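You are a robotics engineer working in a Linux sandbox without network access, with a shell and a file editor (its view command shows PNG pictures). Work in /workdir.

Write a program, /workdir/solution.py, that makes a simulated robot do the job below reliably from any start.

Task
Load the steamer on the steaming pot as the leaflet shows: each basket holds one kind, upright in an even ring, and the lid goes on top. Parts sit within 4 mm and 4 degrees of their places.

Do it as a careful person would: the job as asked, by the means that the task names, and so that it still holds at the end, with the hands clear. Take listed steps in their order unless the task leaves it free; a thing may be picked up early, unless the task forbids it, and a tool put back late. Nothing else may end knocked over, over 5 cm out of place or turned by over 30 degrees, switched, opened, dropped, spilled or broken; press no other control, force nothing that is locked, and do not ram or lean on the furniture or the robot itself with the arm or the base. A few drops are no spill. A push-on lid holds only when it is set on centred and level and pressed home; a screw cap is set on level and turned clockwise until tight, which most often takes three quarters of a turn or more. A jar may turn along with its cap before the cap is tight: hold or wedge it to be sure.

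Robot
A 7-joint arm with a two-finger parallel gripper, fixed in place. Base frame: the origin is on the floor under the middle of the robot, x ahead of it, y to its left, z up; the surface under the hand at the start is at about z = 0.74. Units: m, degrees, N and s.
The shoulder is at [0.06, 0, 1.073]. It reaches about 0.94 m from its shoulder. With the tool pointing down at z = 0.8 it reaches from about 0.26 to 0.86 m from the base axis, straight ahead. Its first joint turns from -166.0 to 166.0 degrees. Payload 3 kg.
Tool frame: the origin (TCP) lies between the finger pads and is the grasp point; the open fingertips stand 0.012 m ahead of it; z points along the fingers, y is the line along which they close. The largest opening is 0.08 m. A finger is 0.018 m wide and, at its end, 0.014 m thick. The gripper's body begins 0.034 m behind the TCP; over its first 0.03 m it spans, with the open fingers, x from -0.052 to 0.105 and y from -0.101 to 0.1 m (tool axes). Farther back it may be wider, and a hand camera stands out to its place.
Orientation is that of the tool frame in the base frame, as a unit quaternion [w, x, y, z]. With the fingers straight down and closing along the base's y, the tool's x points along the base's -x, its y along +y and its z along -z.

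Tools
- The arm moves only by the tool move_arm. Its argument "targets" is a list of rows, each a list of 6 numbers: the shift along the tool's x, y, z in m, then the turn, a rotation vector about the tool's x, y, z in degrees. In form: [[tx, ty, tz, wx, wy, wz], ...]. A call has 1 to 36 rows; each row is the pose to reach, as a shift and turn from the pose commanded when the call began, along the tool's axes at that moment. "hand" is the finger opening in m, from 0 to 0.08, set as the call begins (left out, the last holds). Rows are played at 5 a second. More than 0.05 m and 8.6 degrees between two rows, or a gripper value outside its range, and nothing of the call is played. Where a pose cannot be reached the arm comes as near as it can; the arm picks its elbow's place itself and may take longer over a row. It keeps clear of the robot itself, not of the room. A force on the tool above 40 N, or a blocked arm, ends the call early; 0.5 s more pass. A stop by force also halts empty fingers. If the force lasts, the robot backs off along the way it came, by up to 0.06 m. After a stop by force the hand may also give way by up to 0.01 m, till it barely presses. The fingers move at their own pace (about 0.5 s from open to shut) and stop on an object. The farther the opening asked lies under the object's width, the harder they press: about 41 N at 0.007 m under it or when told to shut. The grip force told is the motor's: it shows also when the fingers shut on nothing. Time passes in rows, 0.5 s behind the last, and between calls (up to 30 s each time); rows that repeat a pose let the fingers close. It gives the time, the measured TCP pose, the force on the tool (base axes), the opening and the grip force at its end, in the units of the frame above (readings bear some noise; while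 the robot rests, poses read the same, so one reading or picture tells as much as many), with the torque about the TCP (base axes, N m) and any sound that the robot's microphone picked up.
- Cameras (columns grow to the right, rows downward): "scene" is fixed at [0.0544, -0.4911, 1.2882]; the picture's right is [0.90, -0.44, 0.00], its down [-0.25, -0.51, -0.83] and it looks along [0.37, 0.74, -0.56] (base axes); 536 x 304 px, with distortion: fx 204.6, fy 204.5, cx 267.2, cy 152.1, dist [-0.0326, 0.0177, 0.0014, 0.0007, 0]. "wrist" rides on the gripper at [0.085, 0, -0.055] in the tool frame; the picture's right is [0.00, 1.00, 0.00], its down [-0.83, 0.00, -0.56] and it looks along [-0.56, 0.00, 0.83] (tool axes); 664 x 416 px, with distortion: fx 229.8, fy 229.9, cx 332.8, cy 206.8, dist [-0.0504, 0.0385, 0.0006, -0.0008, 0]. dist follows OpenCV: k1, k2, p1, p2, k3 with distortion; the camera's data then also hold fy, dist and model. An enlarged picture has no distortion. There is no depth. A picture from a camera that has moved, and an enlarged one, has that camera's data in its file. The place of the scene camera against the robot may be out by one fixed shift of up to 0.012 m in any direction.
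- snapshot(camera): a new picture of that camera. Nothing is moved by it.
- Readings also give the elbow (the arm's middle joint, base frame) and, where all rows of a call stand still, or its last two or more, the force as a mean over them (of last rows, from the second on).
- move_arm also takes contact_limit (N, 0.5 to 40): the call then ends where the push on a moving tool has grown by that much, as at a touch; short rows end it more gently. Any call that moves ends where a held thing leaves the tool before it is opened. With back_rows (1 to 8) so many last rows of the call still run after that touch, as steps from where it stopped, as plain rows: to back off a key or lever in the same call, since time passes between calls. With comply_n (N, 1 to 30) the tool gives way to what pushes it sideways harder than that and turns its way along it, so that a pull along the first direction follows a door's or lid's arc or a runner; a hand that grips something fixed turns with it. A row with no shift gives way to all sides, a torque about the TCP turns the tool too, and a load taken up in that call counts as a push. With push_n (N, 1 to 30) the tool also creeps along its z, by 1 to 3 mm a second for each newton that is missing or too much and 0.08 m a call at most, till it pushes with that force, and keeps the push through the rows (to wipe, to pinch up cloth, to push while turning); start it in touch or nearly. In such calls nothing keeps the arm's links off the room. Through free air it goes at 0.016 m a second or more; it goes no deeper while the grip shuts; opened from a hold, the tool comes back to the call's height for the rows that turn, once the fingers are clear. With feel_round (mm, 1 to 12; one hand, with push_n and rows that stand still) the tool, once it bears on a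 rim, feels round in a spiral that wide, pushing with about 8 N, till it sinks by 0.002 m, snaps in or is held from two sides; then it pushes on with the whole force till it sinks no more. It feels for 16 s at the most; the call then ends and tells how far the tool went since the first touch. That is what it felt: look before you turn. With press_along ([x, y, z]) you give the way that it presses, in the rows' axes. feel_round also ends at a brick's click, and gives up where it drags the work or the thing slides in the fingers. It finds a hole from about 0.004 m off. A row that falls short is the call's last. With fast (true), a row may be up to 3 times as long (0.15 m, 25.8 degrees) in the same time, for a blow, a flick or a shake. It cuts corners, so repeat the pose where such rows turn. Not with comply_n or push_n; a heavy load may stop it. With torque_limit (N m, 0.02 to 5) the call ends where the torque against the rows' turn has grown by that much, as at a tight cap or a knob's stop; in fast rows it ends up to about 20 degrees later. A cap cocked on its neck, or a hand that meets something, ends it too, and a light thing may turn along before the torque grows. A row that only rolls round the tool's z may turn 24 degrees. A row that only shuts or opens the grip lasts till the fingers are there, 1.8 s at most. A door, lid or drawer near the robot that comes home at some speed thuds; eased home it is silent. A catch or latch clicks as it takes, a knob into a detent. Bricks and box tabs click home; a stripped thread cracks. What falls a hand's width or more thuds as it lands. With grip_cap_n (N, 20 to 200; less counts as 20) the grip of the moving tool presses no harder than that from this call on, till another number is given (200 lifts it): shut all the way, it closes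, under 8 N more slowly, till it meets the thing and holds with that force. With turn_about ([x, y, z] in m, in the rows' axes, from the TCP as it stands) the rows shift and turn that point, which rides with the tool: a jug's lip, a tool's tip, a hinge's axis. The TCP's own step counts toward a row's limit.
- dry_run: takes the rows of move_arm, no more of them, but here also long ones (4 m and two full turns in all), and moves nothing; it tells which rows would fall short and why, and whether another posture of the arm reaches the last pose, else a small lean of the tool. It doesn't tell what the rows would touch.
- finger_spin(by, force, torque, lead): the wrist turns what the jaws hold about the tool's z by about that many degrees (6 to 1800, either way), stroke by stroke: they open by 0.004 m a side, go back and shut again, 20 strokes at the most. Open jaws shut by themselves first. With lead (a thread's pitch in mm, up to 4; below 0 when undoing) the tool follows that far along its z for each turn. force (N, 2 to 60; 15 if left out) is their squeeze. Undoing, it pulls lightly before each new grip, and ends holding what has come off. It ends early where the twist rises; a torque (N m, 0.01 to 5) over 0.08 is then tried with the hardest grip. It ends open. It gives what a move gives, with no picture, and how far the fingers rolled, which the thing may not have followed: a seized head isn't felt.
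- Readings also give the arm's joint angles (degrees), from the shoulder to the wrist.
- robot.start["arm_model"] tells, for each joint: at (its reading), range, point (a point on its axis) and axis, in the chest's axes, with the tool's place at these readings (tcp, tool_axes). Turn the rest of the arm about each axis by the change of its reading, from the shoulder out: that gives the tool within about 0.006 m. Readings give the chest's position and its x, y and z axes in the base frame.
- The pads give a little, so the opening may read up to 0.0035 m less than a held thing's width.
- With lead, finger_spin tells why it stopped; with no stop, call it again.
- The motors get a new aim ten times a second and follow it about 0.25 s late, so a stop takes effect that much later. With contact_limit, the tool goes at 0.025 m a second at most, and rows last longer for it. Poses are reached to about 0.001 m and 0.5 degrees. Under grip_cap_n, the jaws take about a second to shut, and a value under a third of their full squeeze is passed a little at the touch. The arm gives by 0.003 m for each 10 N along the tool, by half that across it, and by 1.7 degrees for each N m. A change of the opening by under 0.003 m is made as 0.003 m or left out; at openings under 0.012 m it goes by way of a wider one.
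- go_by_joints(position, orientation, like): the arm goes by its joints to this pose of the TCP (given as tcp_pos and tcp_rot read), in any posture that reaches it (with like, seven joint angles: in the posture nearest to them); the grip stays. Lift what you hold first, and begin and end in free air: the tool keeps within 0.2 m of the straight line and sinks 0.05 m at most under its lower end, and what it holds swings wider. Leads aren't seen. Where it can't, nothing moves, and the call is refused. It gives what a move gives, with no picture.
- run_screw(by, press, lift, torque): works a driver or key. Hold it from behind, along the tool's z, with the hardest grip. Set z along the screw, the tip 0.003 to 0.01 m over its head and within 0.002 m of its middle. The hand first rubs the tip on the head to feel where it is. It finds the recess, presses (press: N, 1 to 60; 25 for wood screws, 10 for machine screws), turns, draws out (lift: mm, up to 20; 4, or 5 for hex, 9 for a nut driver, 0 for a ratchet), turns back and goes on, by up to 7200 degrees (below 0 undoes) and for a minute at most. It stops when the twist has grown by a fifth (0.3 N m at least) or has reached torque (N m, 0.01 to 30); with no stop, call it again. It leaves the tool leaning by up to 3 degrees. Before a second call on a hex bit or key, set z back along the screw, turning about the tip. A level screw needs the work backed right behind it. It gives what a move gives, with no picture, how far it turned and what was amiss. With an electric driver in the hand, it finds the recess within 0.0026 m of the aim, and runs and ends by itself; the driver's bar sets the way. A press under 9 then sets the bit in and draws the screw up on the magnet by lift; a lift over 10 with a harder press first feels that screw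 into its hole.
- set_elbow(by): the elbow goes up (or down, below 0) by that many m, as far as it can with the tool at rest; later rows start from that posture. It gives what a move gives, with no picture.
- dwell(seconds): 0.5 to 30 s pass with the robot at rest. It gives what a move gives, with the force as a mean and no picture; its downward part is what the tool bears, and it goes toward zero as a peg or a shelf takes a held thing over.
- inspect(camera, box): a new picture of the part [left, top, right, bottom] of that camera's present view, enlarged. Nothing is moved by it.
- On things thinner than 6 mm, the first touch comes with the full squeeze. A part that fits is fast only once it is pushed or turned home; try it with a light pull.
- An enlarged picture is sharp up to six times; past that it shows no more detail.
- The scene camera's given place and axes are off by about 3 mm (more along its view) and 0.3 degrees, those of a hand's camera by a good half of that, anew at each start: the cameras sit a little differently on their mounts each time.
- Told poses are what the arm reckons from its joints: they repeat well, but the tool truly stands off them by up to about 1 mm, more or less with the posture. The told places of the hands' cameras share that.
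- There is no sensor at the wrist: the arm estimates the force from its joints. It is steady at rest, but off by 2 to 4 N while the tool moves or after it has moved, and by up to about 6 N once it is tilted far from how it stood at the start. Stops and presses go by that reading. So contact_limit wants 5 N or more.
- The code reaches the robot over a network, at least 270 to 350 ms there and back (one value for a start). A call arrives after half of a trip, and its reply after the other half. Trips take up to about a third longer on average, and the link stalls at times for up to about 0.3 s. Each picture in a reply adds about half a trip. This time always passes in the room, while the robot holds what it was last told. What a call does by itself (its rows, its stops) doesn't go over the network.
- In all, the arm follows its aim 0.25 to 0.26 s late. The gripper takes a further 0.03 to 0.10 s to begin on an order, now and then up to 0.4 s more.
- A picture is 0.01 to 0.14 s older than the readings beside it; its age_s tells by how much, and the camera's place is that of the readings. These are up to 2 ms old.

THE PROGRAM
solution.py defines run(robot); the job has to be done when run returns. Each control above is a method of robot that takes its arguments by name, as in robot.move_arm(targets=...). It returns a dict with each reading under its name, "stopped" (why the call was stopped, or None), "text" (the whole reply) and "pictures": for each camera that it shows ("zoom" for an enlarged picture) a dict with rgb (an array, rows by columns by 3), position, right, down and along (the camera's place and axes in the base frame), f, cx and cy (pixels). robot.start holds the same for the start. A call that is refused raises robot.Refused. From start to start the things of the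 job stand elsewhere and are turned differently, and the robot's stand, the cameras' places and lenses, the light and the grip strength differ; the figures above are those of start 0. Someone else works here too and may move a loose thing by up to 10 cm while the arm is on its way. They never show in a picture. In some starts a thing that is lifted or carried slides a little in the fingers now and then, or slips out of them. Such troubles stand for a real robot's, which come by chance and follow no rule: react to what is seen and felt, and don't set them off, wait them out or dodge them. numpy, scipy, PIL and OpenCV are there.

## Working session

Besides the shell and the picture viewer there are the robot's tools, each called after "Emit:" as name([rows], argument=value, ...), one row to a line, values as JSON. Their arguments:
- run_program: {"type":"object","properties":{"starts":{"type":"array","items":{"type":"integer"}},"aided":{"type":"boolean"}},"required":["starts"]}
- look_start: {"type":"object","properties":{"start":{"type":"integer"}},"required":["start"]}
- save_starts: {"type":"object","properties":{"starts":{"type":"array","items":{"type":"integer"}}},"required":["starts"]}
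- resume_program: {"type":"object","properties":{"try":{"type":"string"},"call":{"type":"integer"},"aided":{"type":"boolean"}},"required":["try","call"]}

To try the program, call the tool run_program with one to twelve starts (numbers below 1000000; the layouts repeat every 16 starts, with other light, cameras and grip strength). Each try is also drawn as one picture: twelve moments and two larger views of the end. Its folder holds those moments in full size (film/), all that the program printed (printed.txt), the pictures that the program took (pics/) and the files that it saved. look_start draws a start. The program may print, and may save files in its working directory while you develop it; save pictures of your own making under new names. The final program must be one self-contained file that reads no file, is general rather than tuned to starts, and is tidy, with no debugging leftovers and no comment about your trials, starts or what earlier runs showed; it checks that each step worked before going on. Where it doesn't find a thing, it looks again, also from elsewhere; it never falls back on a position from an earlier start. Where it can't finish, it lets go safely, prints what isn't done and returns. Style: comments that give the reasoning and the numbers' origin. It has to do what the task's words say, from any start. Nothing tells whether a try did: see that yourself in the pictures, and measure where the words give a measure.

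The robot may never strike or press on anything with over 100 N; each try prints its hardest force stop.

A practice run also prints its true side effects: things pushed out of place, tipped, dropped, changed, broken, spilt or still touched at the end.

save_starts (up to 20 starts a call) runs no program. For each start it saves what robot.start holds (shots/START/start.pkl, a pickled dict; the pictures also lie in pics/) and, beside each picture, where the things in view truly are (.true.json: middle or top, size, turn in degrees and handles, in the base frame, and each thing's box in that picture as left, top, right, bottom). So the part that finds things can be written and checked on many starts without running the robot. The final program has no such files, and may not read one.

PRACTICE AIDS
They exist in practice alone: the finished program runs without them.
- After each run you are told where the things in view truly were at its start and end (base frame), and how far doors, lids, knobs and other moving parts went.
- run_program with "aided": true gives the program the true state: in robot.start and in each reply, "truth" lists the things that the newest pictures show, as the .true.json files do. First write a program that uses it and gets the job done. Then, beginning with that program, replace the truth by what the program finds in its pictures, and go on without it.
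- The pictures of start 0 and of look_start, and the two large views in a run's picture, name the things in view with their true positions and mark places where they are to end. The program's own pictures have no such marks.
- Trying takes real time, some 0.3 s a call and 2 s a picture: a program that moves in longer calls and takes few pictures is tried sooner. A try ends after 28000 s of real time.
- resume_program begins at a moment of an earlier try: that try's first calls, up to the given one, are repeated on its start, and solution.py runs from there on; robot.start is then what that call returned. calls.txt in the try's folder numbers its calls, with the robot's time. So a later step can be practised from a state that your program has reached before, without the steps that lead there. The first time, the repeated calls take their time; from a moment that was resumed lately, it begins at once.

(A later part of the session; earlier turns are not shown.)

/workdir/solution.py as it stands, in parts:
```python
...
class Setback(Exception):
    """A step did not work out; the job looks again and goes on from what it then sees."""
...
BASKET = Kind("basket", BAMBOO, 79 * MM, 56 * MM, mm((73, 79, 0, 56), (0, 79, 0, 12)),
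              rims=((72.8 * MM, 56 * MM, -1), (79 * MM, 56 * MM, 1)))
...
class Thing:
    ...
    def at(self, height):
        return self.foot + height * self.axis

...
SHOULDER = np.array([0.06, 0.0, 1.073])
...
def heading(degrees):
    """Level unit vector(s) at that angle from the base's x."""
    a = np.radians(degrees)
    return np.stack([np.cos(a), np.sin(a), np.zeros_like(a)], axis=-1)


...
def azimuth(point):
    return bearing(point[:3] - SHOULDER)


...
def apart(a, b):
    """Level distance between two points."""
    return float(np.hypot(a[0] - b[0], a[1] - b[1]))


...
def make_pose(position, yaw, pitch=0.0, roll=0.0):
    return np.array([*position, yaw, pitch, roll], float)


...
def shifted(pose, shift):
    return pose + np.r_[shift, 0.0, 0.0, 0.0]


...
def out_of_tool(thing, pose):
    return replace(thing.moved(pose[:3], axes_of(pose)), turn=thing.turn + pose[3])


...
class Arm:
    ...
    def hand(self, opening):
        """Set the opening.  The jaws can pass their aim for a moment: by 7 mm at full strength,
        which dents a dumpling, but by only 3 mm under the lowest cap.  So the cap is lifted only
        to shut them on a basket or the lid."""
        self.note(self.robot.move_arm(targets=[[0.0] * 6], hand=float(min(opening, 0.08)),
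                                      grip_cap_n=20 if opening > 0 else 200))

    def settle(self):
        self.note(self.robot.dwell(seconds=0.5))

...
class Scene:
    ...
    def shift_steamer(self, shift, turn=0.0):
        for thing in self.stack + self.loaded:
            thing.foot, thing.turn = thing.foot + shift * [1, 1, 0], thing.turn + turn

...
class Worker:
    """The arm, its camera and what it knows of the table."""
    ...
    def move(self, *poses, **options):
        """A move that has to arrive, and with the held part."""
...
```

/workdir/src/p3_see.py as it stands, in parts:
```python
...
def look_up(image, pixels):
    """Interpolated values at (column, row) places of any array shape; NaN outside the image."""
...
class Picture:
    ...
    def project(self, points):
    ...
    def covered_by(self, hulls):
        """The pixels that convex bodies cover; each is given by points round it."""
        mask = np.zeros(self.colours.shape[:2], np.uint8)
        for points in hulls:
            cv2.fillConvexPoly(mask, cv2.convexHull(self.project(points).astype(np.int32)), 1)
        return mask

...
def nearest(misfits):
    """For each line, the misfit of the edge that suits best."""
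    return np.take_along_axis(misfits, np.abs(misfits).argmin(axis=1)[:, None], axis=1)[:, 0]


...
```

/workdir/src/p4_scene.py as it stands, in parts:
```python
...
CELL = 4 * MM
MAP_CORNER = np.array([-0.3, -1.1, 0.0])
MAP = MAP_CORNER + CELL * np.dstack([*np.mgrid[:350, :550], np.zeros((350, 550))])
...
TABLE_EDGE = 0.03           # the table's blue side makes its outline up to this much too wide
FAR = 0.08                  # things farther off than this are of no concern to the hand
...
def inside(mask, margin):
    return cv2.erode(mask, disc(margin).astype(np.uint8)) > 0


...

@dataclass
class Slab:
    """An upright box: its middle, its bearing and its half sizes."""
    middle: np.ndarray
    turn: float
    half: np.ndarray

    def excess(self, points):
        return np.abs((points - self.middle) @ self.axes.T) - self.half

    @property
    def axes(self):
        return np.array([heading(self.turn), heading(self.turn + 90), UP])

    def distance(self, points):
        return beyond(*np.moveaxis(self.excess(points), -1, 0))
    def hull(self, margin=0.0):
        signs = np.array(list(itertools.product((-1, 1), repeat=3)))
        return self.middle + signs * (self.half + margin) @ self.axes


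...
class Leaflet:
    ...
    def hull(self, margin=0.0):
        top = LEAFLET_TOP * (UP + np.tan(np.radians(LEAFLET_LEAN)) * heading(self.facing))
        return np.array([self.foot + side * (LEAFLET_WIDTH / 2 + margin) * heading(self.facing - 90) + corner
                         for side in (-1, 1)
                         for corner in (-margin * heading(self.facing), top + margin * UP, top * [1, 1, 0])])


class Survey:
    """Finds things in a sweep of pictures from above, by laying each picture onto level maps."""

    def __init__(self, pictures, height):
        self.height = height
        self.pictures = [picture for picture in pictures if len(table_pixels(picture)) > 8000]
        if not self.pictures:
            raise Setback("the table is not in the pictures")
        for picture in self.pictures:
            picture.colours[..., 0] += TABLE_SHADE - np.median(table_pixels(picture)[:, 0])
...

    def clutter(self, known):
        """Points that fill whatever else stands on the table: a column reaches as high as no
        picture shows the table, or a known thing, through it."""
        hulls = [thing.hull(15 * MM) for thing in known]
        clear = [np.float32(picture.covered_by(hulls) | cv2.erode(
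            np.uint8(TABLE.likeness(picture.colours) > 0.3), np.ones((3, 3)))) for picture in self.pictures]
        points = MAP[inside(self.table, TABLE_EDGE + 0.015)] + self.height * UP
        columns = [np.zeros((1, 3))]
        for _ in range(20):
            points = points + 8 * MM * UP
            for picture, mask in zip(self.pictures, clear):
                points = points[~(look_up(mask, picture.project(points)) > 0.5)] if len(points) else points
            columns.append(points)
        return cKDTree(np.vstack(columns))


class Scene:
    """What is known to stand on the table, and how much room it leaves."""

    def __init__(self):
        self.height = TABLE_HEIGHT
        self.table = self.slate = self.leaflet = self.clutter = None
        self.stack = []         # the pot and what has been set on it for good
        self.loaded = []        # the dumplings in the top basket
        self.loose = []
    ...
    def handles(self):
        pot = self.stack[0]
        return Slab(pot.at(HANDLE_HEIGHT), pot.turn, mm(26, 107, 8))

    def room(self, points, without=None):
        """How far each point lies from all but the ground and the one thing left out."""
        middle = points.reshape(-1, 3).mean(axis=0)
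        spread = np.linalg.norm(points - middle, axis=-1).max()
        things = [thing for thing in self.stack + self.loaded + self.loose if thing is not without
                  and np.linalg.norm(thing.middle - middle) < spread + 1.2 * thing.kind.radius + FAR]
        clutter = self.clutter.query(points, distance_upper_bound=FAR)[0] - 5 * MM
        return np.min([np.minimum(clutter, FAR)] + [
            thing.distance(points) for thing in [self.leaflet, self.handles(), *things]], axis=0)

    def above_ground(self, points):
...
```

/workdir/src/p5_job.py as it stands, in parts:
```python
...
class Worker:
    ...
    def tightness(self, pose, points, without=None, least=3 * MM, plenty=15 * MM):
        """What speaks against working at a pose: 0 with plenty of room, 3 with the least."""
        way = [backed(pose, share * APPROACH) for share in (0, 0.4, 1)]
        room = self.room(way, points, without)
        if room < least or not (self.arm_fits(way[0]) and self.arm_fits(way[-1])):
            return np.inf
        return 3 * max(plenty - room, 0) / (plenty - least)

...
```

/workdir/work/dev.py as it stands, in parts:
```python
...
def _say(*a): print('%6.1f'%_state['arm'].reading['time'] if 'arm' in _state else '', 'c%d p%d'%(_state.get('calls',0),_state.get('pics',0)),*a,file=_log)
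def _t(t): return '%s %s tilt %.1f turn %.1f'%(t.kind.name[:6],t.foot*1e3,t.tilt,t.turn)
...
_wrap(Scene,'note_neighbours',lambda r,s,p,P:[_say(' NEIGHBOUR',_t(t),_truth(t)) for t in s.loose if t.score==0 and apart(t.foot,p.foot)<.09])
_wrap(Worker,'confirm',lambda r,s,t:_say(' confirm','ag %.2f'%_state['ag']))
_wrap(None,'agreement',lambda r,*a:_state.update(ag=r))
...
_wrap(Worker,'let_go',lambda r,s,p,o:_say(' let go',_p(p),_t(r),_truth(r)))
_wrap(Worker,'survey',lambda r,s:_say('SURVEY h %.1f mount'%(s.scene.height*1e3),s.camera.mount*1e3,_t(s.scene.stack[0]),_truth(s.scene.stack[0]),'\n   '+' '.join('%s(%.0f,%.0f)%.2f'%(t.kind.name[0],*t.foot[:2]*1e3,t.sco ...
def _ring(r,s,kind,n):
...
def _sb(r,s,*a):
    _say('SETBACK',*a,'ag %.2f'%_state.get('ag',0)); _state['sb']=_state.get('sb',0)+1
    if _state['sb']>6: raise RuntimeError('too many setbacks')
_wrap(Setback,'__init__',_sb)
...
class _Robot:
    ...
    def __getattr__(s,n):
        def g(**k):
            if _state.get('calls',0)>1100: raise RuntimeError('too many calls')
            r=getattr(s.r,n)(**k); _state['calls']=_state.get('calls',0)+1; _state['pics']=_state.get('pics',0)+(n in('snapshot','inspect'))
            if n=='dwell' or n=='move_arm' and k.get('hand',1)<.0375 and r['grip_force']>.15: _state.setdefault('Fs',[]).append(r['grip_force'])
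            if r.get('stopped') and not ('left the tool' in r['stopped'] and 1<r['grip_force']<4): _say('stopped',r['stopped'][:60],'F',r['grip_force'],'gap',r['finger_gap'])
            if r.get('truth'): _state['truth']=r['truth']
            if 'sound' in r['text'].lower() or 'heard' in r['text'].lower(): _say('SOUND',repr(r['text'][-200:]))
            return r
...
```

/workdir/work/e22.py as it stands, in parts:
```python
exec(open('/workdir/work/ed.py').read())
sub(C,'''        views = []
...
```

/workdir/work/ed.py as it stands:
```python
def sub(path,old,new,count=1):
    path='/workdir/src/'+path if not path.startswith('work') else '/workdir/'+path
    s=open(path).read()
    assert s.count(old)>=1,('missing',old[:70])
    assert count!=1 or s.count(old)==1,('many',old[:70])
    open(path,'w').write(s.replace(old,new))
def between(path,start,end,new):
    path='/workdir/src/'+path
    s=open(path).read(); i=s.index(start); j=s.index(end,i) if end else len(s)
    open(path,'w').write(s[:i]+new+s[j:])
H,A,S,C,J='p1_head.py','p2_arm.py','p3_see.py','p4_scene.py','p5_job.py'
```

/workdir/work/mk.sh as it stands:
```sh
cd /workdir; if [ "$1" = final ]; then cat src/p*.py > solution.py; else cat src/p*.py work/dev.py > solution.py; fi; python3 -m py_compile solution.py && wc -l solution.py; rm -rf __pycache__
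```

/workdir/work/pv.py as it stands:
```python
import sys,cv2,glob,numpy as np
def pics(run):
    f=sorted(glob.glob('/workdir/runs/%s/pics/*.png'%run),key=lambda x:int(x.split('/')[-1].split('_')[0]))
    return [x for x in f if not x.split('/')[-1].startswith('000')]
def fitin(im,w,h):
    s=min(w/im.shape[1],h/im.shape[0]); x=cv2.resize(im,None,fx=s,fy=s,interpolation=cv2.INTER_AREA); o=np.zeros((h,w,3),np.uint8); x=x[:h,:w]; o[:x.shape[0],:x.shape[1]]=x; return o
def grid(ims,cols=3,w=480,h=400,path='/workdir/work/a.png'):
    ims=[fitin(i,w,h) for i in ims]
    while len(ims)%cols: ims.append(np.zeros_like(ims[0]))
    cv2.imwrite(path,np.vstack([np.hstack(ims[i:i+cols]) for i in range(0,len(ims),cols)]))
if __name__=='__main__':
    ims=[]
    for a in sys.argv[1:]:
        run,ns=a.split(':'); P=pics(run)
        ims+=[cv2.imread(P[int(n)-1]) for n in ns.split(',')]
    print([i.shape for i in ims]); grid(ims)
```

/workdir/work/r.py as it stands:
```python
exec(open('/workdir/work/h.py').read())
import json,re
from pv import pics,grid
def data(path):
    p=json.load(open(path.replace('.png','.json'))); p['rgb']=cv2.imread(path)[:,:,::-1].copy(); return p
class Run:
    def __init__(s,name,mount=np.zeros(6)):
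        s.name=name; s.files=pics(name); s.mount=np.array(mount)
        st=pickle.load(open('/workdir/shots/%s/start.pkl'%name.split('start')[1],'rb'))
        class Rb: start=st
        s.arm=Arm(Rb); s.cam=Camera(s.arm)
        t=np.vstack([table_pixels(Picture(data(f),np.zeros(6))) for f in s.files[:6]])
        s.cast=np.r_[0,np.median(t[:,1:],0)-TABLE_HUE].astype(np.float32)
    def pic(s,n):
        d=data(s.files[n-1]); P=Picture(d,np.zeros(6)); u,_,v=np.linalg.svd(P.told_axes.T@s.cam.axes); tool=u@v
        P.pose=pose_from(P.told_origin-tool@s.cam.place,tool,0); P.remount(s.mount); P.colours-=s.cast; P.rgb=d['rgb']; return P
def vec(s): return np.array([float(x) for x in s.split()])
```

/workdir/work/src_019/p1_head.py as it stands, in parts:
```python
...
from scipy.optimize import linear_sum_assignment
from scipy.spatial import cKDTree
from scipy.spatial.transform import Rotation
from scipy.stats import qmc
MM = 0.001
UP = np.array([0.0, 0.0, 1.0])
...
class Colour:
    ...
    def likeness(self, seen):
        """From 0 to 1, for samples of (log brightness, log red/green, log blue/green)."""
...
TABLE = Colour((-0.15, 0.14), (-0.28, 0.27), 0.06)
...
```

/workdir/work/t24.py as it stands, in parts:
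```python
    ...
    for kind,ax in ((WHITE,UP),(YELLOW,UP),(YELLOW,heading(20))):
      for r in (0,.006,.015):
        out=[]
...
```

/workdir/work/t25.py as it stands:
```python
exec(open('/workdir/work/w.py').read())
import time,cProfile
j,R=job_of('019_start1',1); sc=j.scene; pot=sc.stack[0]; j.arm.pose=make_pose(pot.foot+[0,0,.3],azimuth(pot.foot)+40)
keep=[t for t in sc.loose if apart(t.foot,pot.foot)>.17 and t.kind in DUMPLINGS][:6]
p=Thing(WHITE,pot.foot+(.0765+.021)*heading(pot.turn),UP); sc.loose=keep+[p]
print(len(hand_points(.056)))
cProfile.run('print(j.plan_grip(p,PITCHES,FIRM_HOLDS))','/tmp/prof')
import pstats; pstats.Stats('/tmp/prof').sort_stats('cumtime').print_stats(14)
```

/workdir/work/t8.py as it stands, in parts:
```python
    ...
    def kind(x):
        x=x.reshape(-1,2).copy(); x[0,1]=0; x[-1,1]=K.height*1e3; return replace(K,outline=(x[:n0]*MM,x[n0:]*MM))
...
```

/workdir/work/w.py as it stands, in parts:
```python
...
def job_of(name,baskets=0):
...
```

```bash
cd /workdir && cat > /tmp/e4.py <<'EOF'
exec(open('/workdir/work/ed.py').read())
sub(H,"from scipy.spatial import cKDTree\n","")
between(C,'''    def clutter(self, known):''','''class Scene:''','''    def clutter(self, known):
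        """Whatever else stands on the table: a column reaches as high as no picture shows the
        table, or a known thing, through it."""
        hulls = [thing.hull(15 * MM) for thing in known]
        clear = [np.float32(picture.covered_by(hulls) | cv2.erode(
            np.uint8(TABLE.likeness(picture.colours) > 0.3), np.ones((3, 3)))) for picture in self.pictures]
        filled, gaps = inside(self.table, TABLE_EDGE + 0.015), []
        heights = self.height + np.arange(1, 21) * 8 * MM
        for height in heights:
            for picture, mask in zip(self.pictures, clear):
                if filled.any():
                    filled[filled] = ~(look_up(mask, picture.project(MAP[filled] + height * UP)) > 0.5)
            gaps.append(cv2.distanceTransform(np.uint8(~filled), cv2.DIST_L2, 5).clip(0, 1 / CELL))
        return Clutter(heights, CELL * np.dstack(gaps))


''')
sub(C,'''class Survey:
''','''@dataclass
class Clutter:
    """Things of unknown shape: at each height, a map of the level distance to the nearest."""
    heights: np.ndarray
    gaps: np.ndarray

    def distance(self, points):
        cells = np.rint((points - MAP_CORNER)[..., :2] / CELL).astype(int)
        rows, columns = np.moveaxis(cells.clip(0, np.subtract(MAP.shape[:2], 1)), -1, 0)
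        over = np.maximum(points[..., 2:] - self.heights, 0)
        return np.sqrt((self.gaps[rows, columns] ** 2 + over ** 2).min(axis=-1)) - 5 * MM


class Survey:
''')
sub(C,'''        clutter = self.clutter.query(points, distance_upper_bound=FAR)[0] - 5 * MM
        return np.min([np.minimum(clutter, FAR)] + [
            thing.distance(points) for thing in [self.leaflet, self.handles(), *things]], axis=0)
''','''        things += [self.clutter, self.leaflet, self.handles()]
        return np.min([thing.distance(points) for thing in things], axis=0).clip(max=FAR)
''')
sub(J,'''        room = self.room(way, points, without)
        if room < least or not''','''        room = self.room(pose, points, without)
        if room >= least:
            room = self.room(way, points, without)
        if room < least or not''')
sub('work/dev.py',"len(s.scene.clutter.data)","(s.scene.clutter.gaps==0).sum()")
EOF
python3 /tmp/e4.py && sh work/mk.sh && timeout 300 python3 -u work/t25.py | cut -c1-150 | head -20; cat > /tmp/c.py <<'EOF'
exec(open('/workdir/work/w.py').read())
for n in ('019_start1','019_start6','019_start9','019_start2'):
    j,R=job_of(n,0); print((j.scene.clutter.gaps==0).sum(), open('/workdir/runs/%s/dev.txt'%n).read().split('\n')[1].split()[-1])
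EOF
python3 /tmp/c.py
```

```text
2053 solution.py
750
None
Wed Dec 30 23:13:21 2026    /tmp/prof

         2372582 function calls in 3.737 seconds

   Ordered by: cumulative time
   List reduced from 150 to 14 due to restriction <14>

   ncalls  tottime  percall  cumtime  percall filename:lineno(function)
        1    0.000    0.000    3.736    3.736 {built-in method builtins.exec}
        1    0.001    0.001    3.736    3.736 <string>:1(<module>)
        1    0.013    0.013    3.736    3.736 /workdir/src/p5_job.py:449(plan_grip)
        1    0.004    0.004    3.670    3.670 /workdir/src/p5_job.py:98(cheapest)
     2958    0.004    0.000    3.665    0.001 /workdir/src/p5_job.py:465(<lambda>)
     2958    0.006    0.000    3.659    0.001 /workdir/src/p5_job.py:109(tightness)
     2958    0.037    0.000    3.389    0.001 /workdir/src/p5_job.py:86(room)
     2958    0.076    0.000    3.094    0.001 /workdir/src/p4_scene.py:289(room)
    22968    0.712    0.000    1.935    0.000 /workdir/src/p1_head.py:171(distance)
    51852    0.236    0.000    0.869    0.000 /workdir/src/p1_head.py:243(beyond)
107177 85099
39046 39844
48354 50707
63541 59064
```

```bash
cd /workdir && sed -i 's/for r in (0,.006,.015)/for r in (0,.01)/' work/t24.py && timeout 570 python3 -u work/t24.py
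```

```text
019_start1 [0.56 0.02 0.74] -96.4 1.9729463271207766
white  0 0 s45(-11,14) s45(-0,15) -- s45(-0,15) s50(-5,8) s50(-5,8) -- -- 76s
white  0 0.01 s45(-8,11) s45(-8,11) -- s45(-5,8) s50(-8,11) s50(-5,8) -- s-20(-11,14) 75s
yellow 0 0 s50(-11,14) s50(-11,14) -- s50(-0,15) s50(-0,12) s50(-0,12) -- -- 95s
yellow 0 0.01 s45(-11,14) s45(0,12) -- s50(-5,8) s50(-5,8) s50(-5,8) -- s-25(-11,14) 96s
yellow 90 0 s50(-11,14) s50(-11,14) -- s50(-10,15) F50(0,9) F50(-0,9) -- -- 75s
yellow 90 0.01 s50(-11,14) F45(0,9) -- F50(0,8) F50(0,8) F50(0,7) -- s-25(-10,14) 58s
019_start6 [0.46 0.43 0.74] -45.3 46.646851901265855
```

```bash
cd /workdir && python3 - <<'EOF'
exec(open('/workdir/work/ed.py').read())
sub('work/dev.py',"_say(' confirm','ag %.2f'%_state['ag'])","_say(' confirm',t.kind.name[:6]+('+held' if s.held else ''),'ag %.2f'%_state['ag'])")
EOF
sh work/mk.sh
```

```text
2053 solution.py
```

Emit:
run_program(starts=[2,3], aided=true)

```text
start 2: the program ran to its end; ended at 1165 s after 616 calls; force stops 0; side effects: none; picture: runs/020_start2/film.png
truly, at the start (base frame, m): steaming pot middle [0.346, 0.449, 0.77], turned -43.0 degrees; bamboo basket middle [0.253, 0.666, 0.768], turned -48.0 degrees; white bun middle [0.319, 0.217, 0.756], turned -160.0 degrees; white bun middle [0.449, 0.265, 0.766], turned -85.0 degrees; white bun middle [0.506, 0.362, 0.766], turned 23.0 degrees; white bun middle [0.481, 0.193, 0.766], turned -109.0 degrees; bamboo basket middle [0.131, 0.816, 0.768], turned 42.0 degrees; round green dumpling middle [0.633, 0.206, 0.764], turned -104.0 degrees; round green dumpling middle [0.189, 0.358, 0.754], turned 44.0 degrees; round green dumpling middle [0.76, 0.226, 0.754], turned -146.0 degrees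; round green dumpling middle [0.528, 0.124, 0.764], turned 60.0 degrees; bamboo basket middle [0.126, 0.517, 0.768], turned 32.0 degrees; open yellow dumpling middle [0.556, 0.424, 0.765], turned -90.0 degrees; open yellow dumpling middle [0.402, 0.326, 0.765], turned -84.0 degrees; open yellow dumpling middle [0.694, 0.302, 0.765], turned 57.0 degrees; open yellow dumpling middle [0.378, 0.179, 0.755], turned 156.0 degrees
truly, at the end (base frame, m): steaming pot middle [0.346, 0.449, 0.77], turned -43.0 degrees; bamboo basket middle [0.346, 0.449, 0.868], turned -44.0 degrees; bamboo basket middle [0.346, 0.449, 0.916], turned -44.0 degrees; bamboo basket middle [0.346, 0.45, 0.82], turned -43.0 degrees; bamboo lid middle [0.346, 0.45, 0.965], turned -51.0 degrees; leaflet middle [0.57, 0.642, 0.873], turned -47.0 degrees; square board middle [0.534, 0.291, 0.745], turned -47.0 degrees
At basket 2: the basket is not where it was; looking again.
The steamer is loaded.
real 967

start 3: the program ran to its end; ended at 1344 s after 697 calls; force stops 0; side effects: none; picture: runs/020_start3/film.png
truly, at the start (base frame, m): steaming pot middle [0.432, 0.476, 0.77], turned -45.0 degrees; bamboo basket middle [0.33, 0.65, 0.768], turned -43.0 degrees; white bun middle [0.596, 0.404, 0.766], turned -51.0 degrees; white bun middle [0.618, 0.198, 0.766], turned 75.0 degrees; white bun middle [0.707, 0.164, 0.761], turned -65.0 degrees; white bun middle [0.701, 0.08, 0.756], turned -48.0 degrees; bamboo basket middle [0.225, 0.848, 0.768], turned 102.0 degrees; round green dumpling middle [0.843, 0.226, 0.754], turned -165.0 degrees; round green dumpling middle [0.503, 0.346, 0.764], turned -89.0 degrees; round green dumpling middle [0.433,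 0.274, 0.764], turned -79.0 degrees; round green dumpling middle [0.765, 0.459, 0.754], turned -162.0 degrees; bamboo basket middle [0.187, 0.518, 0.768], turned 36.0 degrees; open yellow dumpling middle [0.687, 0.324, 0.765], turned -103.0 degrees; open yellow dumpling middle [0.704, 0.261, 0.765], turned 2.0 degrees; open yellow dumpling middle [0.632, 0.029, 0.755], turned 153.0 degrees; open yellow dumpling middle [0.471, 0.123, 0.755], turned -61.0 degrees
truly, at the end (base frame, m): steaming pot middle [0.432, 0.476, 0.77], turned -45.0 degrees; bamboo basket middle [0.433, 0.477, 0.82], turned -46.0 degrees; bamboo basket middle [0.432, 0.475, 0.916], turned 135.0 degrees; bamboo basket middle [0.432, 0.475, 0.868], turned -45.0 degrees; bamboo lid middle [0.433, 0.475, 0.965], turned 144.0 degrees; leaflet middle [0.611, 0.72, 0.873], turned -47.0 degrees
At the ring of 5 yellow dumplings: the yellow dumpling does not show in the hand; looking again.
At the ring of 5 yellow dumplings: the yellow dumpling slipped out of the fingers; looking again.
The steamer is loaded.
real 1089
```

```bash
cd /workdir && for s in 2 3; do echo "== $s"; python3 work/odd.py 020_start$s; grep -h "+held" runs/020_start$s/dev.txt | awk '{printf "%s:%s ", $5,$7}'; echo; done
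```

```text
== 2
 400.4 c213 p73 SETBACK the basket is not where it was ag 0.14
pot+held:1.00 basket+held:0.96 basket+held:1.00 basket+held:1.00 basket+held:0.99 basket+held:0.98 basket+held:0.96 basket+held:1.00 basket+held:1.00 basket+held:0.96 basket+held:0.98 basket+held:0.86 basket+held:1.00 basket+held:1.00 basket+held:0.91 basket+held:0.97 basket+held:0.96 basket+held:1.00 
== 3
 342.8 c185 p61 measure white [701.3 167.9 746.5] tilt 27.3 ag 1.00 | err [0.2 -0.5 -0.3] tt 27
 834.6 c440 p139 held: mid [-0.6 -74.3 17.9] axis [-0.6 -1.1 -57.3] basket [432.9 473.8 915.8] tilt 0.9 ag 0.81 F 43.4 | err [1.4 -2.2 -0.2] tt 0
 839.7 c443 p139 STOP stopped in row 3: the force on the tool changed by as much as was asked; the commanded pose now lies on the row's line, as far along as the tool got goal [483.4 420.7 929. 222.4 -0.6 -1.1]
1102.4 c581 p185 SOUND '0001, -0.0, 1.0729]\nchest axes: [[1.0, -0.0001, 0.0], [0.0001, 1.0, -0.0001], [0.0, 0.0001, 1.0]]\nheard: thud\nstopped in row 6: the held thing left the tool; the commanded pose is now
1109.5 c585 p188 SETBACK the yellow dumpling does not show in the hand ag 0.00
1118.6 c589 p189 SETBACK the yellow dumpling slipped out of the fingers ag 0.00
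1207.7 c631 p207 measure yellow [657.4 28.4 755.1] tilt 90.0 ag 0.97 | err [0.7 -1. -0.9] tt 90
pot+held:1.00 pot+held:1.00 basket+held:0.89 basket+held:0.99 basket+held:0.97 basket+held:0.97 basket+held:0.93 basket+held:0.92 basket+held:0.99 basket+held:1.00 basket+held:0.97 basket+held:0.95 basket+held:0.88 basket+held:0.97 basket+held:0.99 basket+held:0.99 basket+held:0.91 basket+held:0.97 basket+held:0.96 basket+held:0.96 
```

View /workdir/runs/020_start3/film.png

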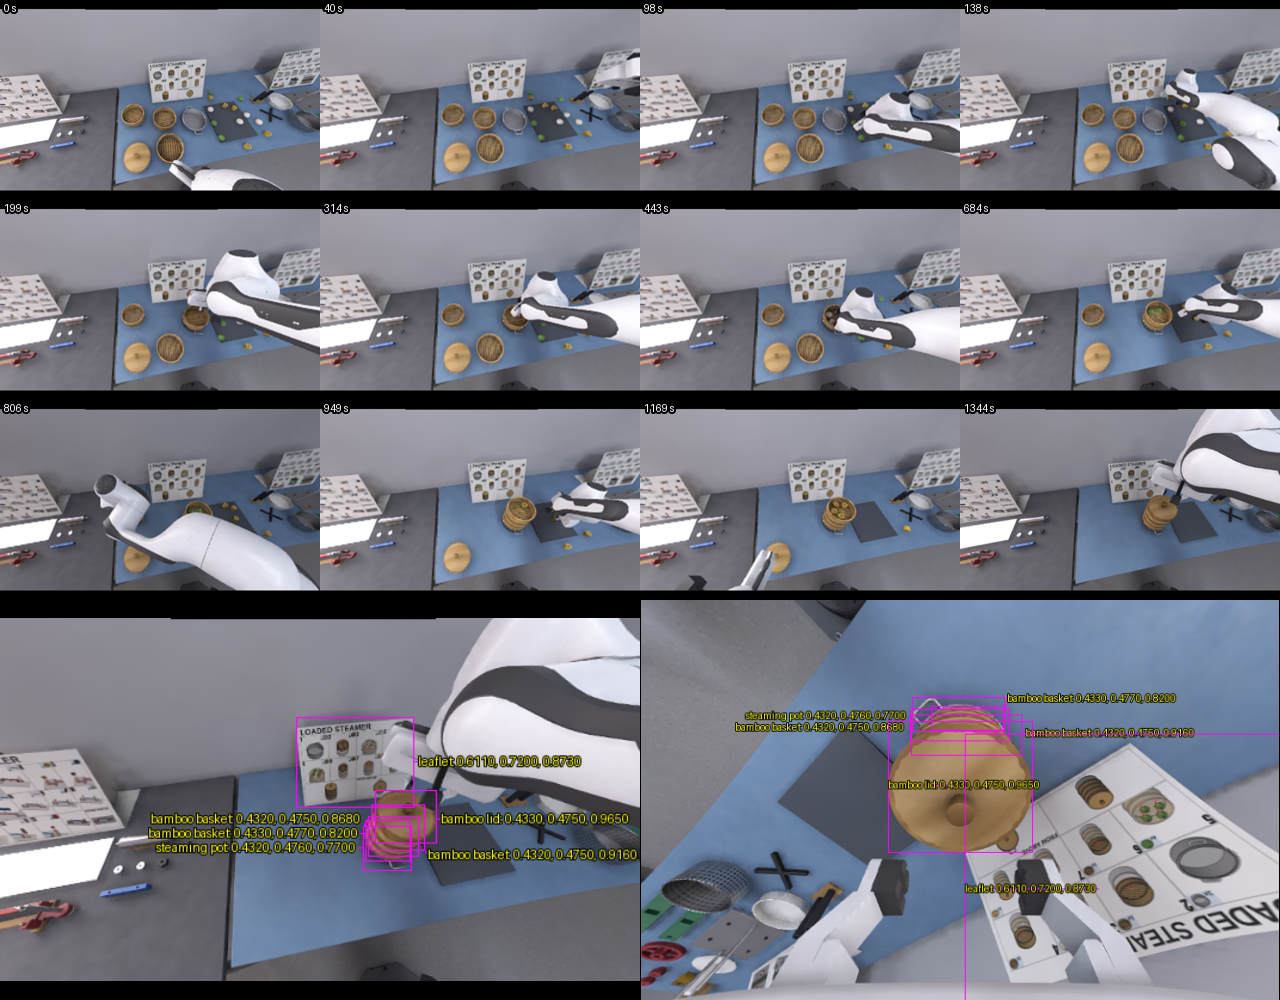

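```bash
cd /workdir && python3 work/odd.py 020_start3 1085 1125; grep -n "1102.4" runs/020_start3/dev.txt | cut -c1-600; sed -n 575,592p runs/020_start3/calls.txt | cut -c1-200; python3 work/pv.py 020_start3:185,186,187,188,189,190; python3 work/odd.py 020_start3 150 260
```

```text
1089.3 c572 p183 measure yellow [631.7 28.2 739.9] tilt 0.1 ag 0.97 | err [-0.3 -0.8 0.4] tt 0
1102.4 c580 p185 took [631.7 28.2 756.9 70.6 0. 0. ] open 45 gap 28.5 F 2.4 Fs [2.0, 2.1] mid [-0.2 -0. 4.1]
1102.4 c581 p185 stopped stopped in row 6: the held thing left the tool; the commande F 0.1 gap 0.028
1102.4 c581 p185 SOUND '0001, -0.0, 1.0729]\nchest axes: [[1.0, -0.0001, 0.0], [0.0001, 1.0, -0.0001], [0.0, 0.0001, 1.0]]\nheard: thud\nstopped in row 6: the held thing left the tool; the commanded pose is now
1109.5 c585 p188 SETBACK the yellow dumpling does not show in the hand ag 0.00
1118.6 c589 p189 SETBACK the yellow dumpling slipped out of the fingers ag 0.00
188:1102.4 c580 p185  took [631.7  28.2 756.9  70.6   0.    0. ] open 45 gap 28.5 F 2.4 Fs [2.0, 2.1] mid [-0.2 -0.   4.1] J [17.5, 27.8, -14.1, 122.1, 12.2, 31.2, -76.2]
189:1102.4 c581 p185 stopped stopped in row 6: the held thing left the tool; the commande F 0.1 gap 0.028
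190:1102.4 c581 p185 SOUND '0001, -0.0, 1.0729]\nchest axes: [[1.0, -0.0001, 0.0], [0.0001, 1.0, -0.0001], [0.0, 0.0001, 1.0]]\nheard: thud\nstopped in row 6: the held thing left the tool; the commanded pose is now the measured one'
575 1093.3 s inspect
576 1097.0 s move_arm
577 1097.3 s inspect
578 1099.2 s move_arm
579 1100.6 s dwell
580 1102.4 s move_arm
581 1104.6 s move_arm
582 1109.5 s move_arm
583 1109.9 s inspect
584 1110.5 s inspect
585 1111.3 s inspect
586 1112.7 s move_arm
587 1116.8 s move_arm
588 1117.2 s inspect
589 1118.6 s move_arm
590 1120.0 s move_arm
591 1123.3 s move_arm
592 1125.2 s move_arm
[(415, 664, 3), (415, 664, 3), (415, 664, 3), (415, 664, 3), (415, 664, 3), (416, 664, 3)]
 151.0 c80 p27 let go [612.8 324.5 769.1 30.4 0. 0. ] yellow [612.1 323.9 751.8] tilt 0.5
 162.2 c85 p29 measure basket [330.6 649.4 739.4] tilt 0.0 ag 0.93 | err [0.6 -0.6 -0.6] tt 0
 178.2 c93 p31 took [356.5 720.6 780.4 160. 0. 0. ] open 30 gap 5.3 F 43.0 Fs [43.0, 43.3] mid [0.2 76.2 15.4]
 182.9 c97 p33 held: mid [-3.5 75.7 16.3] axis [ 0.1 0.6 -57.3] basket [429.4 477.1 820.6] tilt 1.1 ag 0.82 F 43.1 | err [0.2 -1.4 -1.4] tt 1
 190.8 c102 p33 let go [460.1 546.2 832.5 161.3 0.1 0.6] basket [433.2 474.4 792.8] tilt 0.3 | err [0.3 -0.5 0.8] tt 0
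 198.7 c106 p35 measure basket [433.8 475. 791.2] tilt 0.0 ag 0.97 | err [0.8 -0. -0.8] tt 0
 213.3 c114 p37 took [471.7 409.4 832.2 30. 0. 0. ] open 30 gap 6.0 F 43.0 Fs [43.1, 42.6] mid [-0.5 75.3 16.7]
 216.4 c118 p39 held: mid [-0.8 75.3 17. ] axis [-0.4 0.8 -57.3] basket [433.5 475.1 821.6] tilt 0.8 ag 0.96 F 42.6 | err [-0.4 -0.5 -1.4] tt 1
 224.2 c123 p39 let go [469.2 409.4 833.1 29.8 -0.4 0.8] basket [433. 476.5 792.1] tilt 0.3 | err [-0. -0.7 0.1] tt 0
 232.2 c127 p41 measure basket [432.9 476.3 791.1] tilt 0.0 ag 0.96 | err [-0.1 -0.7 -0.9] tt 0
 232.2 c127 p41 STACKED [0.4 1. 51.2]
 240.8 c131 p43 measure basket [433.4 476.4 791.2] tilt 0.0 ag 0.98 | err [0.4 -0.6 -0.8] tt 0
 240.8 c131 p43 RING
 249.6 c135 p45 measure white [596.3 403. 750.3] tilt 0.1 ag 1.00 | err [0.3 -1. 0.3] tt 0
```

View /workdir/work/a.png

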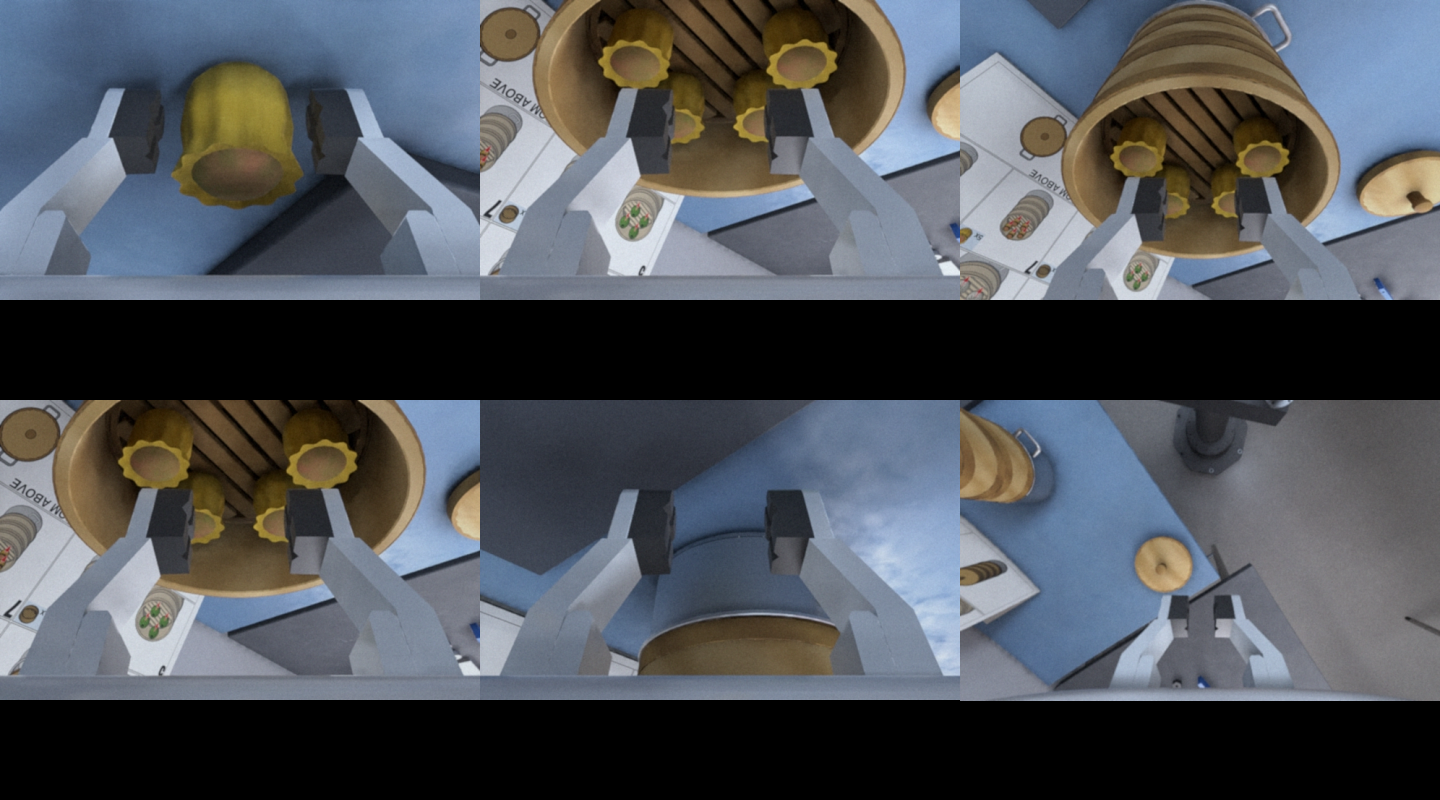

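```bash
cd /workdir && cat > work/scn.py <<'EOF'

# ---- staged mishaps (practice only) ----
_events=[('basket','shift'),('white bun','beside',20),('white bun','spare'),('white bun','shift'),('basket','drop_look'),
         ('green dumpling','beside',200),('basket','drop_half'),('yellow dumpling','beside',150),('lid','drop_look')]
_travel=Worker.travel
def _drop(s):
    name=s.held.kind.name; _say('STAGED DROP',_t(out_of_tool(s.held,s.arm.pose))); s.arm.hand(s.arm.opening+.012); s.held=None; s.arm.settle()
    raise Setback('staged drop of '+name)
def _staged(s,goal):
    sc=s.scene
    _state['maxsb']=20
    if not(s.held and _events and s.held.kind.name==_events[0][0] and apart(goal,sc.stack[0].foot)<.11 and apart(s.arm.pose,sc.stack[0].foot)>.11): return _travel(s,goal)
    e=_events.pop(0); _say('STAGED',e); top=sc.stack[-1]
    if e[1]=='shift':
        d=.05*heading(azimuth(top.foot)+170); sc.shift_steamer(d); return _travel(s,shifted(goal,d))
    if e[1]=='beside':
        p=top.at(top.kind.height+.04)+(.084+s.held.kind.radius)*heading(sc.stack[0].turn+e[2]); _travel(s,make_pose(p,goal[3]))
    if e[1]=='spare':
        b=min([t for t in sc.loose if t.kind is BASKET],key=lambda t:apart(t.foot,SHOULDER)); _travel(s,make_pose(b.at(.12)+[.02,0,0],azimuth(b.foot)+20))
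    if e[1]=='drop_look': _travel(s,goal)
    if e[1]=='drop_half':
        a=s.arm.pose; s.move(a+(goal-a)*[.15,.15,.6,.15,0,0])
    _drop(s)
Worker.travel=_staged
EOF
python3 - <<'EOF'
exec(open('/workdir/work/ed.py').read())
sub('work/dev.py',"_state['sb']>6","_state['sb']>_state.get('maxsb',8)")
sub('work/dev.py',"_state.get('calls',0)>1100","_state.get('calls',0)>1500")
EOF
sh work/mk.sh && cat work/scn.py >> solution.py
```

```text
2053 solution.py
```

Emit:
run_program(starts=[7,8], aided=true)

```text
start 7: the program ran to its end; ended at 1943 s after 1001 calls; force stops 0; side effects: none; picture: runs/021_start7/film.png
truly, at the start (base frame, m): steaming pot middle [0.515, 0.393, 0.77], turned -54.0 degrees; bamboo basket middle [0.417, 0.58, 0.768], turned -48.0 degrees; white bun middle [0.814, 0.34, 0.756], turned 154.0 degrees; white bun middle [0.684, 0.064, 0.766], turned -133.0 degrees; white bun middle [0.382, 0.245, 0.756], turned -47.0 degrees; white bun middle [0.839, 0.158, 0.762], turned 5.0 degrees; bamboo basket middle [0.324, 0.782, 0.768], turned 118.0 degrees; round green dumpling middle [0.605, 0.197, 0.764], turned -136.0 degrees; round green dumpling middle [0.658, 0.342, 0.764], turned -161.0 degrees; round green dumpling middle [0.708, -0.023, 0.754], turned -14.0 degrees; round green dumpling middle [0.32, 0.286, 0.754], turned 16.0 degrees; bamboo basket middle [0.261, 0.442, 0.768], turned 33.0 degrees; open yellow dumpling middle [0.44, 0.218, 0.755], turned -135.0 degrees; open yellow dumpling middle [0.532, 0.216, 0.765], turned 67.0 degrees; open yellow dumpling middle [0.605, 0.27, 0.765], turned 71.0 degrees; open yellow dumpling middle [0.717, 0.212, 0.765], turned -21.0 degrees
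truly, at the end (base frame, m): steaming pot middle [0.515, 0.393, 0.77], turned -54.0 degrees; bamboo basket middle [0.514, 0.394, 0.82], turned -54.0 degrees; white bun middle [0.554, 0.387, 0.82], turned -100.0 degrees; white bun middle [0.52, 0.434, 0.82], turned -87.0 degrees; white bun middle [0.28, 0.443, 0.768], turned 179.0 degrees; white bun middle [0.474, 0.401, 0.82], turned 127.0 degrees; bamboo basket middle [0.324, 0.782, 0.768], turned 118.0 degrees; round green dumpling middle [0.605, 0.197, 0.764], turned -136.0 degrees; round green dumpling middle [0.696, 0.284, 0.764], turned -174.0 degrees; round green dumpling middle [0.32, 0.286, 0.754], turned 16.0 degrees; bamboo basket middle [0.261, 0.442, 0.768], turned 33.0 degrees; open yellow dumpling middle [0.44, 0.218, 0.755], turned -135.0 degrees; open yellow dumpling middle [0.483, 0.131, 0.755], turned 1.0 degrees; open yellow dumpling middle [0.688, 0.199, 0.765], turned -29.0 degrees; bamboo lid middle [0.122, 0.601, 0.769], turned -50.0 degrees; square board middle [0.668, 0.194, 0.745], turned -45.0 degrees
At basket 1: the yellow dumpling slipped out of the fingers; looking again.
At basket 1: the pot is not where it was; looking again.
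At the ring of 4 white buns: staged drop of white bun; looking again.
At the ring of 4 white buns: staged drop of white bun; looking again.
At the ring of 4 white buns: the basket is not where it was; looking again.
At the ring of 4 white buns: the white bun cannot be seen from close by; looking again.
At the ring of 4 white buns: the white bun cannot be seen from close by; looking again.
At the ring of 4 white buns: the white bun cannot be seen from close by; looking again.
At the ring of 4 white buns: the white bun is not where it was; looking again.
At the ring of 4 white buns: the white bun cannot be seen from close by; looking again.
At the ring of 4 white buns: the white bun cannot be seen from close by; looking again.
At the ring of 4 white buns: the white bun cannot be seen from close by; looking again.
At the ring of 4 white buns: the white bun cannot be seen from close by; looking again.
At the ring of 4 white buns: the white bun cannot be seen from close by; looking again.
At the ring of 4 white buns: the white bun cannot be seen from close by; looking again.
At the ring of 4 white buns: the white bun cannot be seen from close by; looking again.
Not done: the ring of 4 white buns, basket 2, the ring of 4 green dumplings, basket 3, the ring of 5 yellow dumplings, the lid.
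real 1584

start 8: the program ran to its end; ended at 1545 s after 792 calls; force stops 0; side effects: none; picture: runs/021_start8/film.png
truly, at the start (base frame, m): steaming pot middle [0.463, -0.427, 0.77], turned -133.0 degrees; bamboo basket middle [0.68, -0.333, 0.768], turned -134.0 degrees; white bun middle [0.317, -0.478, 0.766], turned 1.0 degrees; white bun middle [0.201, -0.684, 0.766], turned -4.0 degrees; white bun middle [0.187, -0.39, 0.756], turned -98.0 degrees; white bun middle [0.311, -0.638, 0.766], turned 86.0 degrees; bamboo basket middle [0.855, -0.198, 0.768], turned -4.0 degrees; round green dumpling middle [0.411, -0.784, 0.754], turned -66.0 degrees; round green dumpling middle [0.079, -0.518, 0.754], turned 27.0 degrees; round green dumpling middle [0.269, -0.788, 0.764], turned 172.0 degrees; round green dumpling middle [0.302, -0.321, 0.754], turned 16.0 degrees; bamboo basket middle [0.537, -0.214, 0.768], turned -53.0 degrees; open yellow dumpling middle [0.136, -0.727, 0.755], turned -146.0 degrees; open yellow dumpling middle [0.028, -0.631, 0.755], turned -28.0 degrees; open yellow dumpling middle [0.227, -0.44, 0.765], turned -110.0 degrees; open yellow dumpling middle [0.382, -0.241, 0.755], turned -141.0 degrees
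truly, at the end (base frame, m): steaming pot middle [0.463, -0.427, 0.77], turned -133.0 degrees; bamboo basket middle [0.68, -0.333, 0.768], turned -134.0 degrees; white bun middle [0.693, -0.318, 0.768], turned -96.0 degrees; white bun middle [0.461, -0.387, 0.82], turned 104.0 degrees; white bun middle [0.506, -0.425, 0.82], turned 32.0 degrees; white bun middle [0.466, -0.468, 0.82], turned 30.0 degrees; bamboo basket middle [0.855, -0.198, 0.768], turned -4.0 degrees; round green dumpling middle [0.411, -0.784, 0.754], turned -66.0 degrees; round green dumpling middle [0.079, -0.518, 0.754], turned 27.0 degrees; round green dumpling middle [0.269, -0.788, 0.764], turned 172.0 degrees; round green dumpling middle [0.302, -0.321, 0.754], turned 16.0 degrees; bamboo basket middle [0.463, -0.427, 0.82], turned -132.0 degrees; open yellow dumpling middle [0.136, -0.727, 0.755], turned -146.0 degrees; open yellow dumpling middle [0.028, -0.631, 0.755], turned -28.0 degrees; open yellow dumpling middle [0.216, -0.504, 0.765], turned -115.0 degrees; open yellow dumpling middle [0.382, -0.241, 0.755], turned -141.0 degrees
At basket 1: the pot is not where it was; looking again.
At the ring of 4 white buns: staged drop of white bun; looking again.
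At the ring of 4 white buns: staged drop of white bun; looking again.
At the ring of 4 white buns: the basket is not where it was; looking again.
At the ring of 4 white buns: the white bun cannot be seen from close by; looking again.
At the ring of 4 white buns: the white bun is not where it was; looking again.
At the ring of 4 white buns: the white bun cannot be seen from close by; looking again.
At the ring of 4 white buns: the white bun cannot be seen from close by; looking again.
At the ring of 4 white buns: the white bun is not where it was; looking again.
At the ring of 4 white buns: the white bun cannot be seen from close by; looking again.
At the ring of 4 white buns: the white bun cannot be seen from close by; looking again.
At the ring of 4 white buns: the white bun cannot be seen from close by; looking again.
At the ring of 4 white buns: the white bun cannot be seen from close by; looking again.
At the ring of 4 white buns: the white bun cannot be seen from close by; looking again.
At the ring of 4 white buns: the white bun is not where it was; looking again.
At the ring of 4 white buns: the white bun cannot be seen from close by; looking again.
Not done: the ring of 4 white buns, basket 2, the ring of 4 green dumplings, basket 3, the ring of 5 yellow dumplings, the lid.
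real 1323
```

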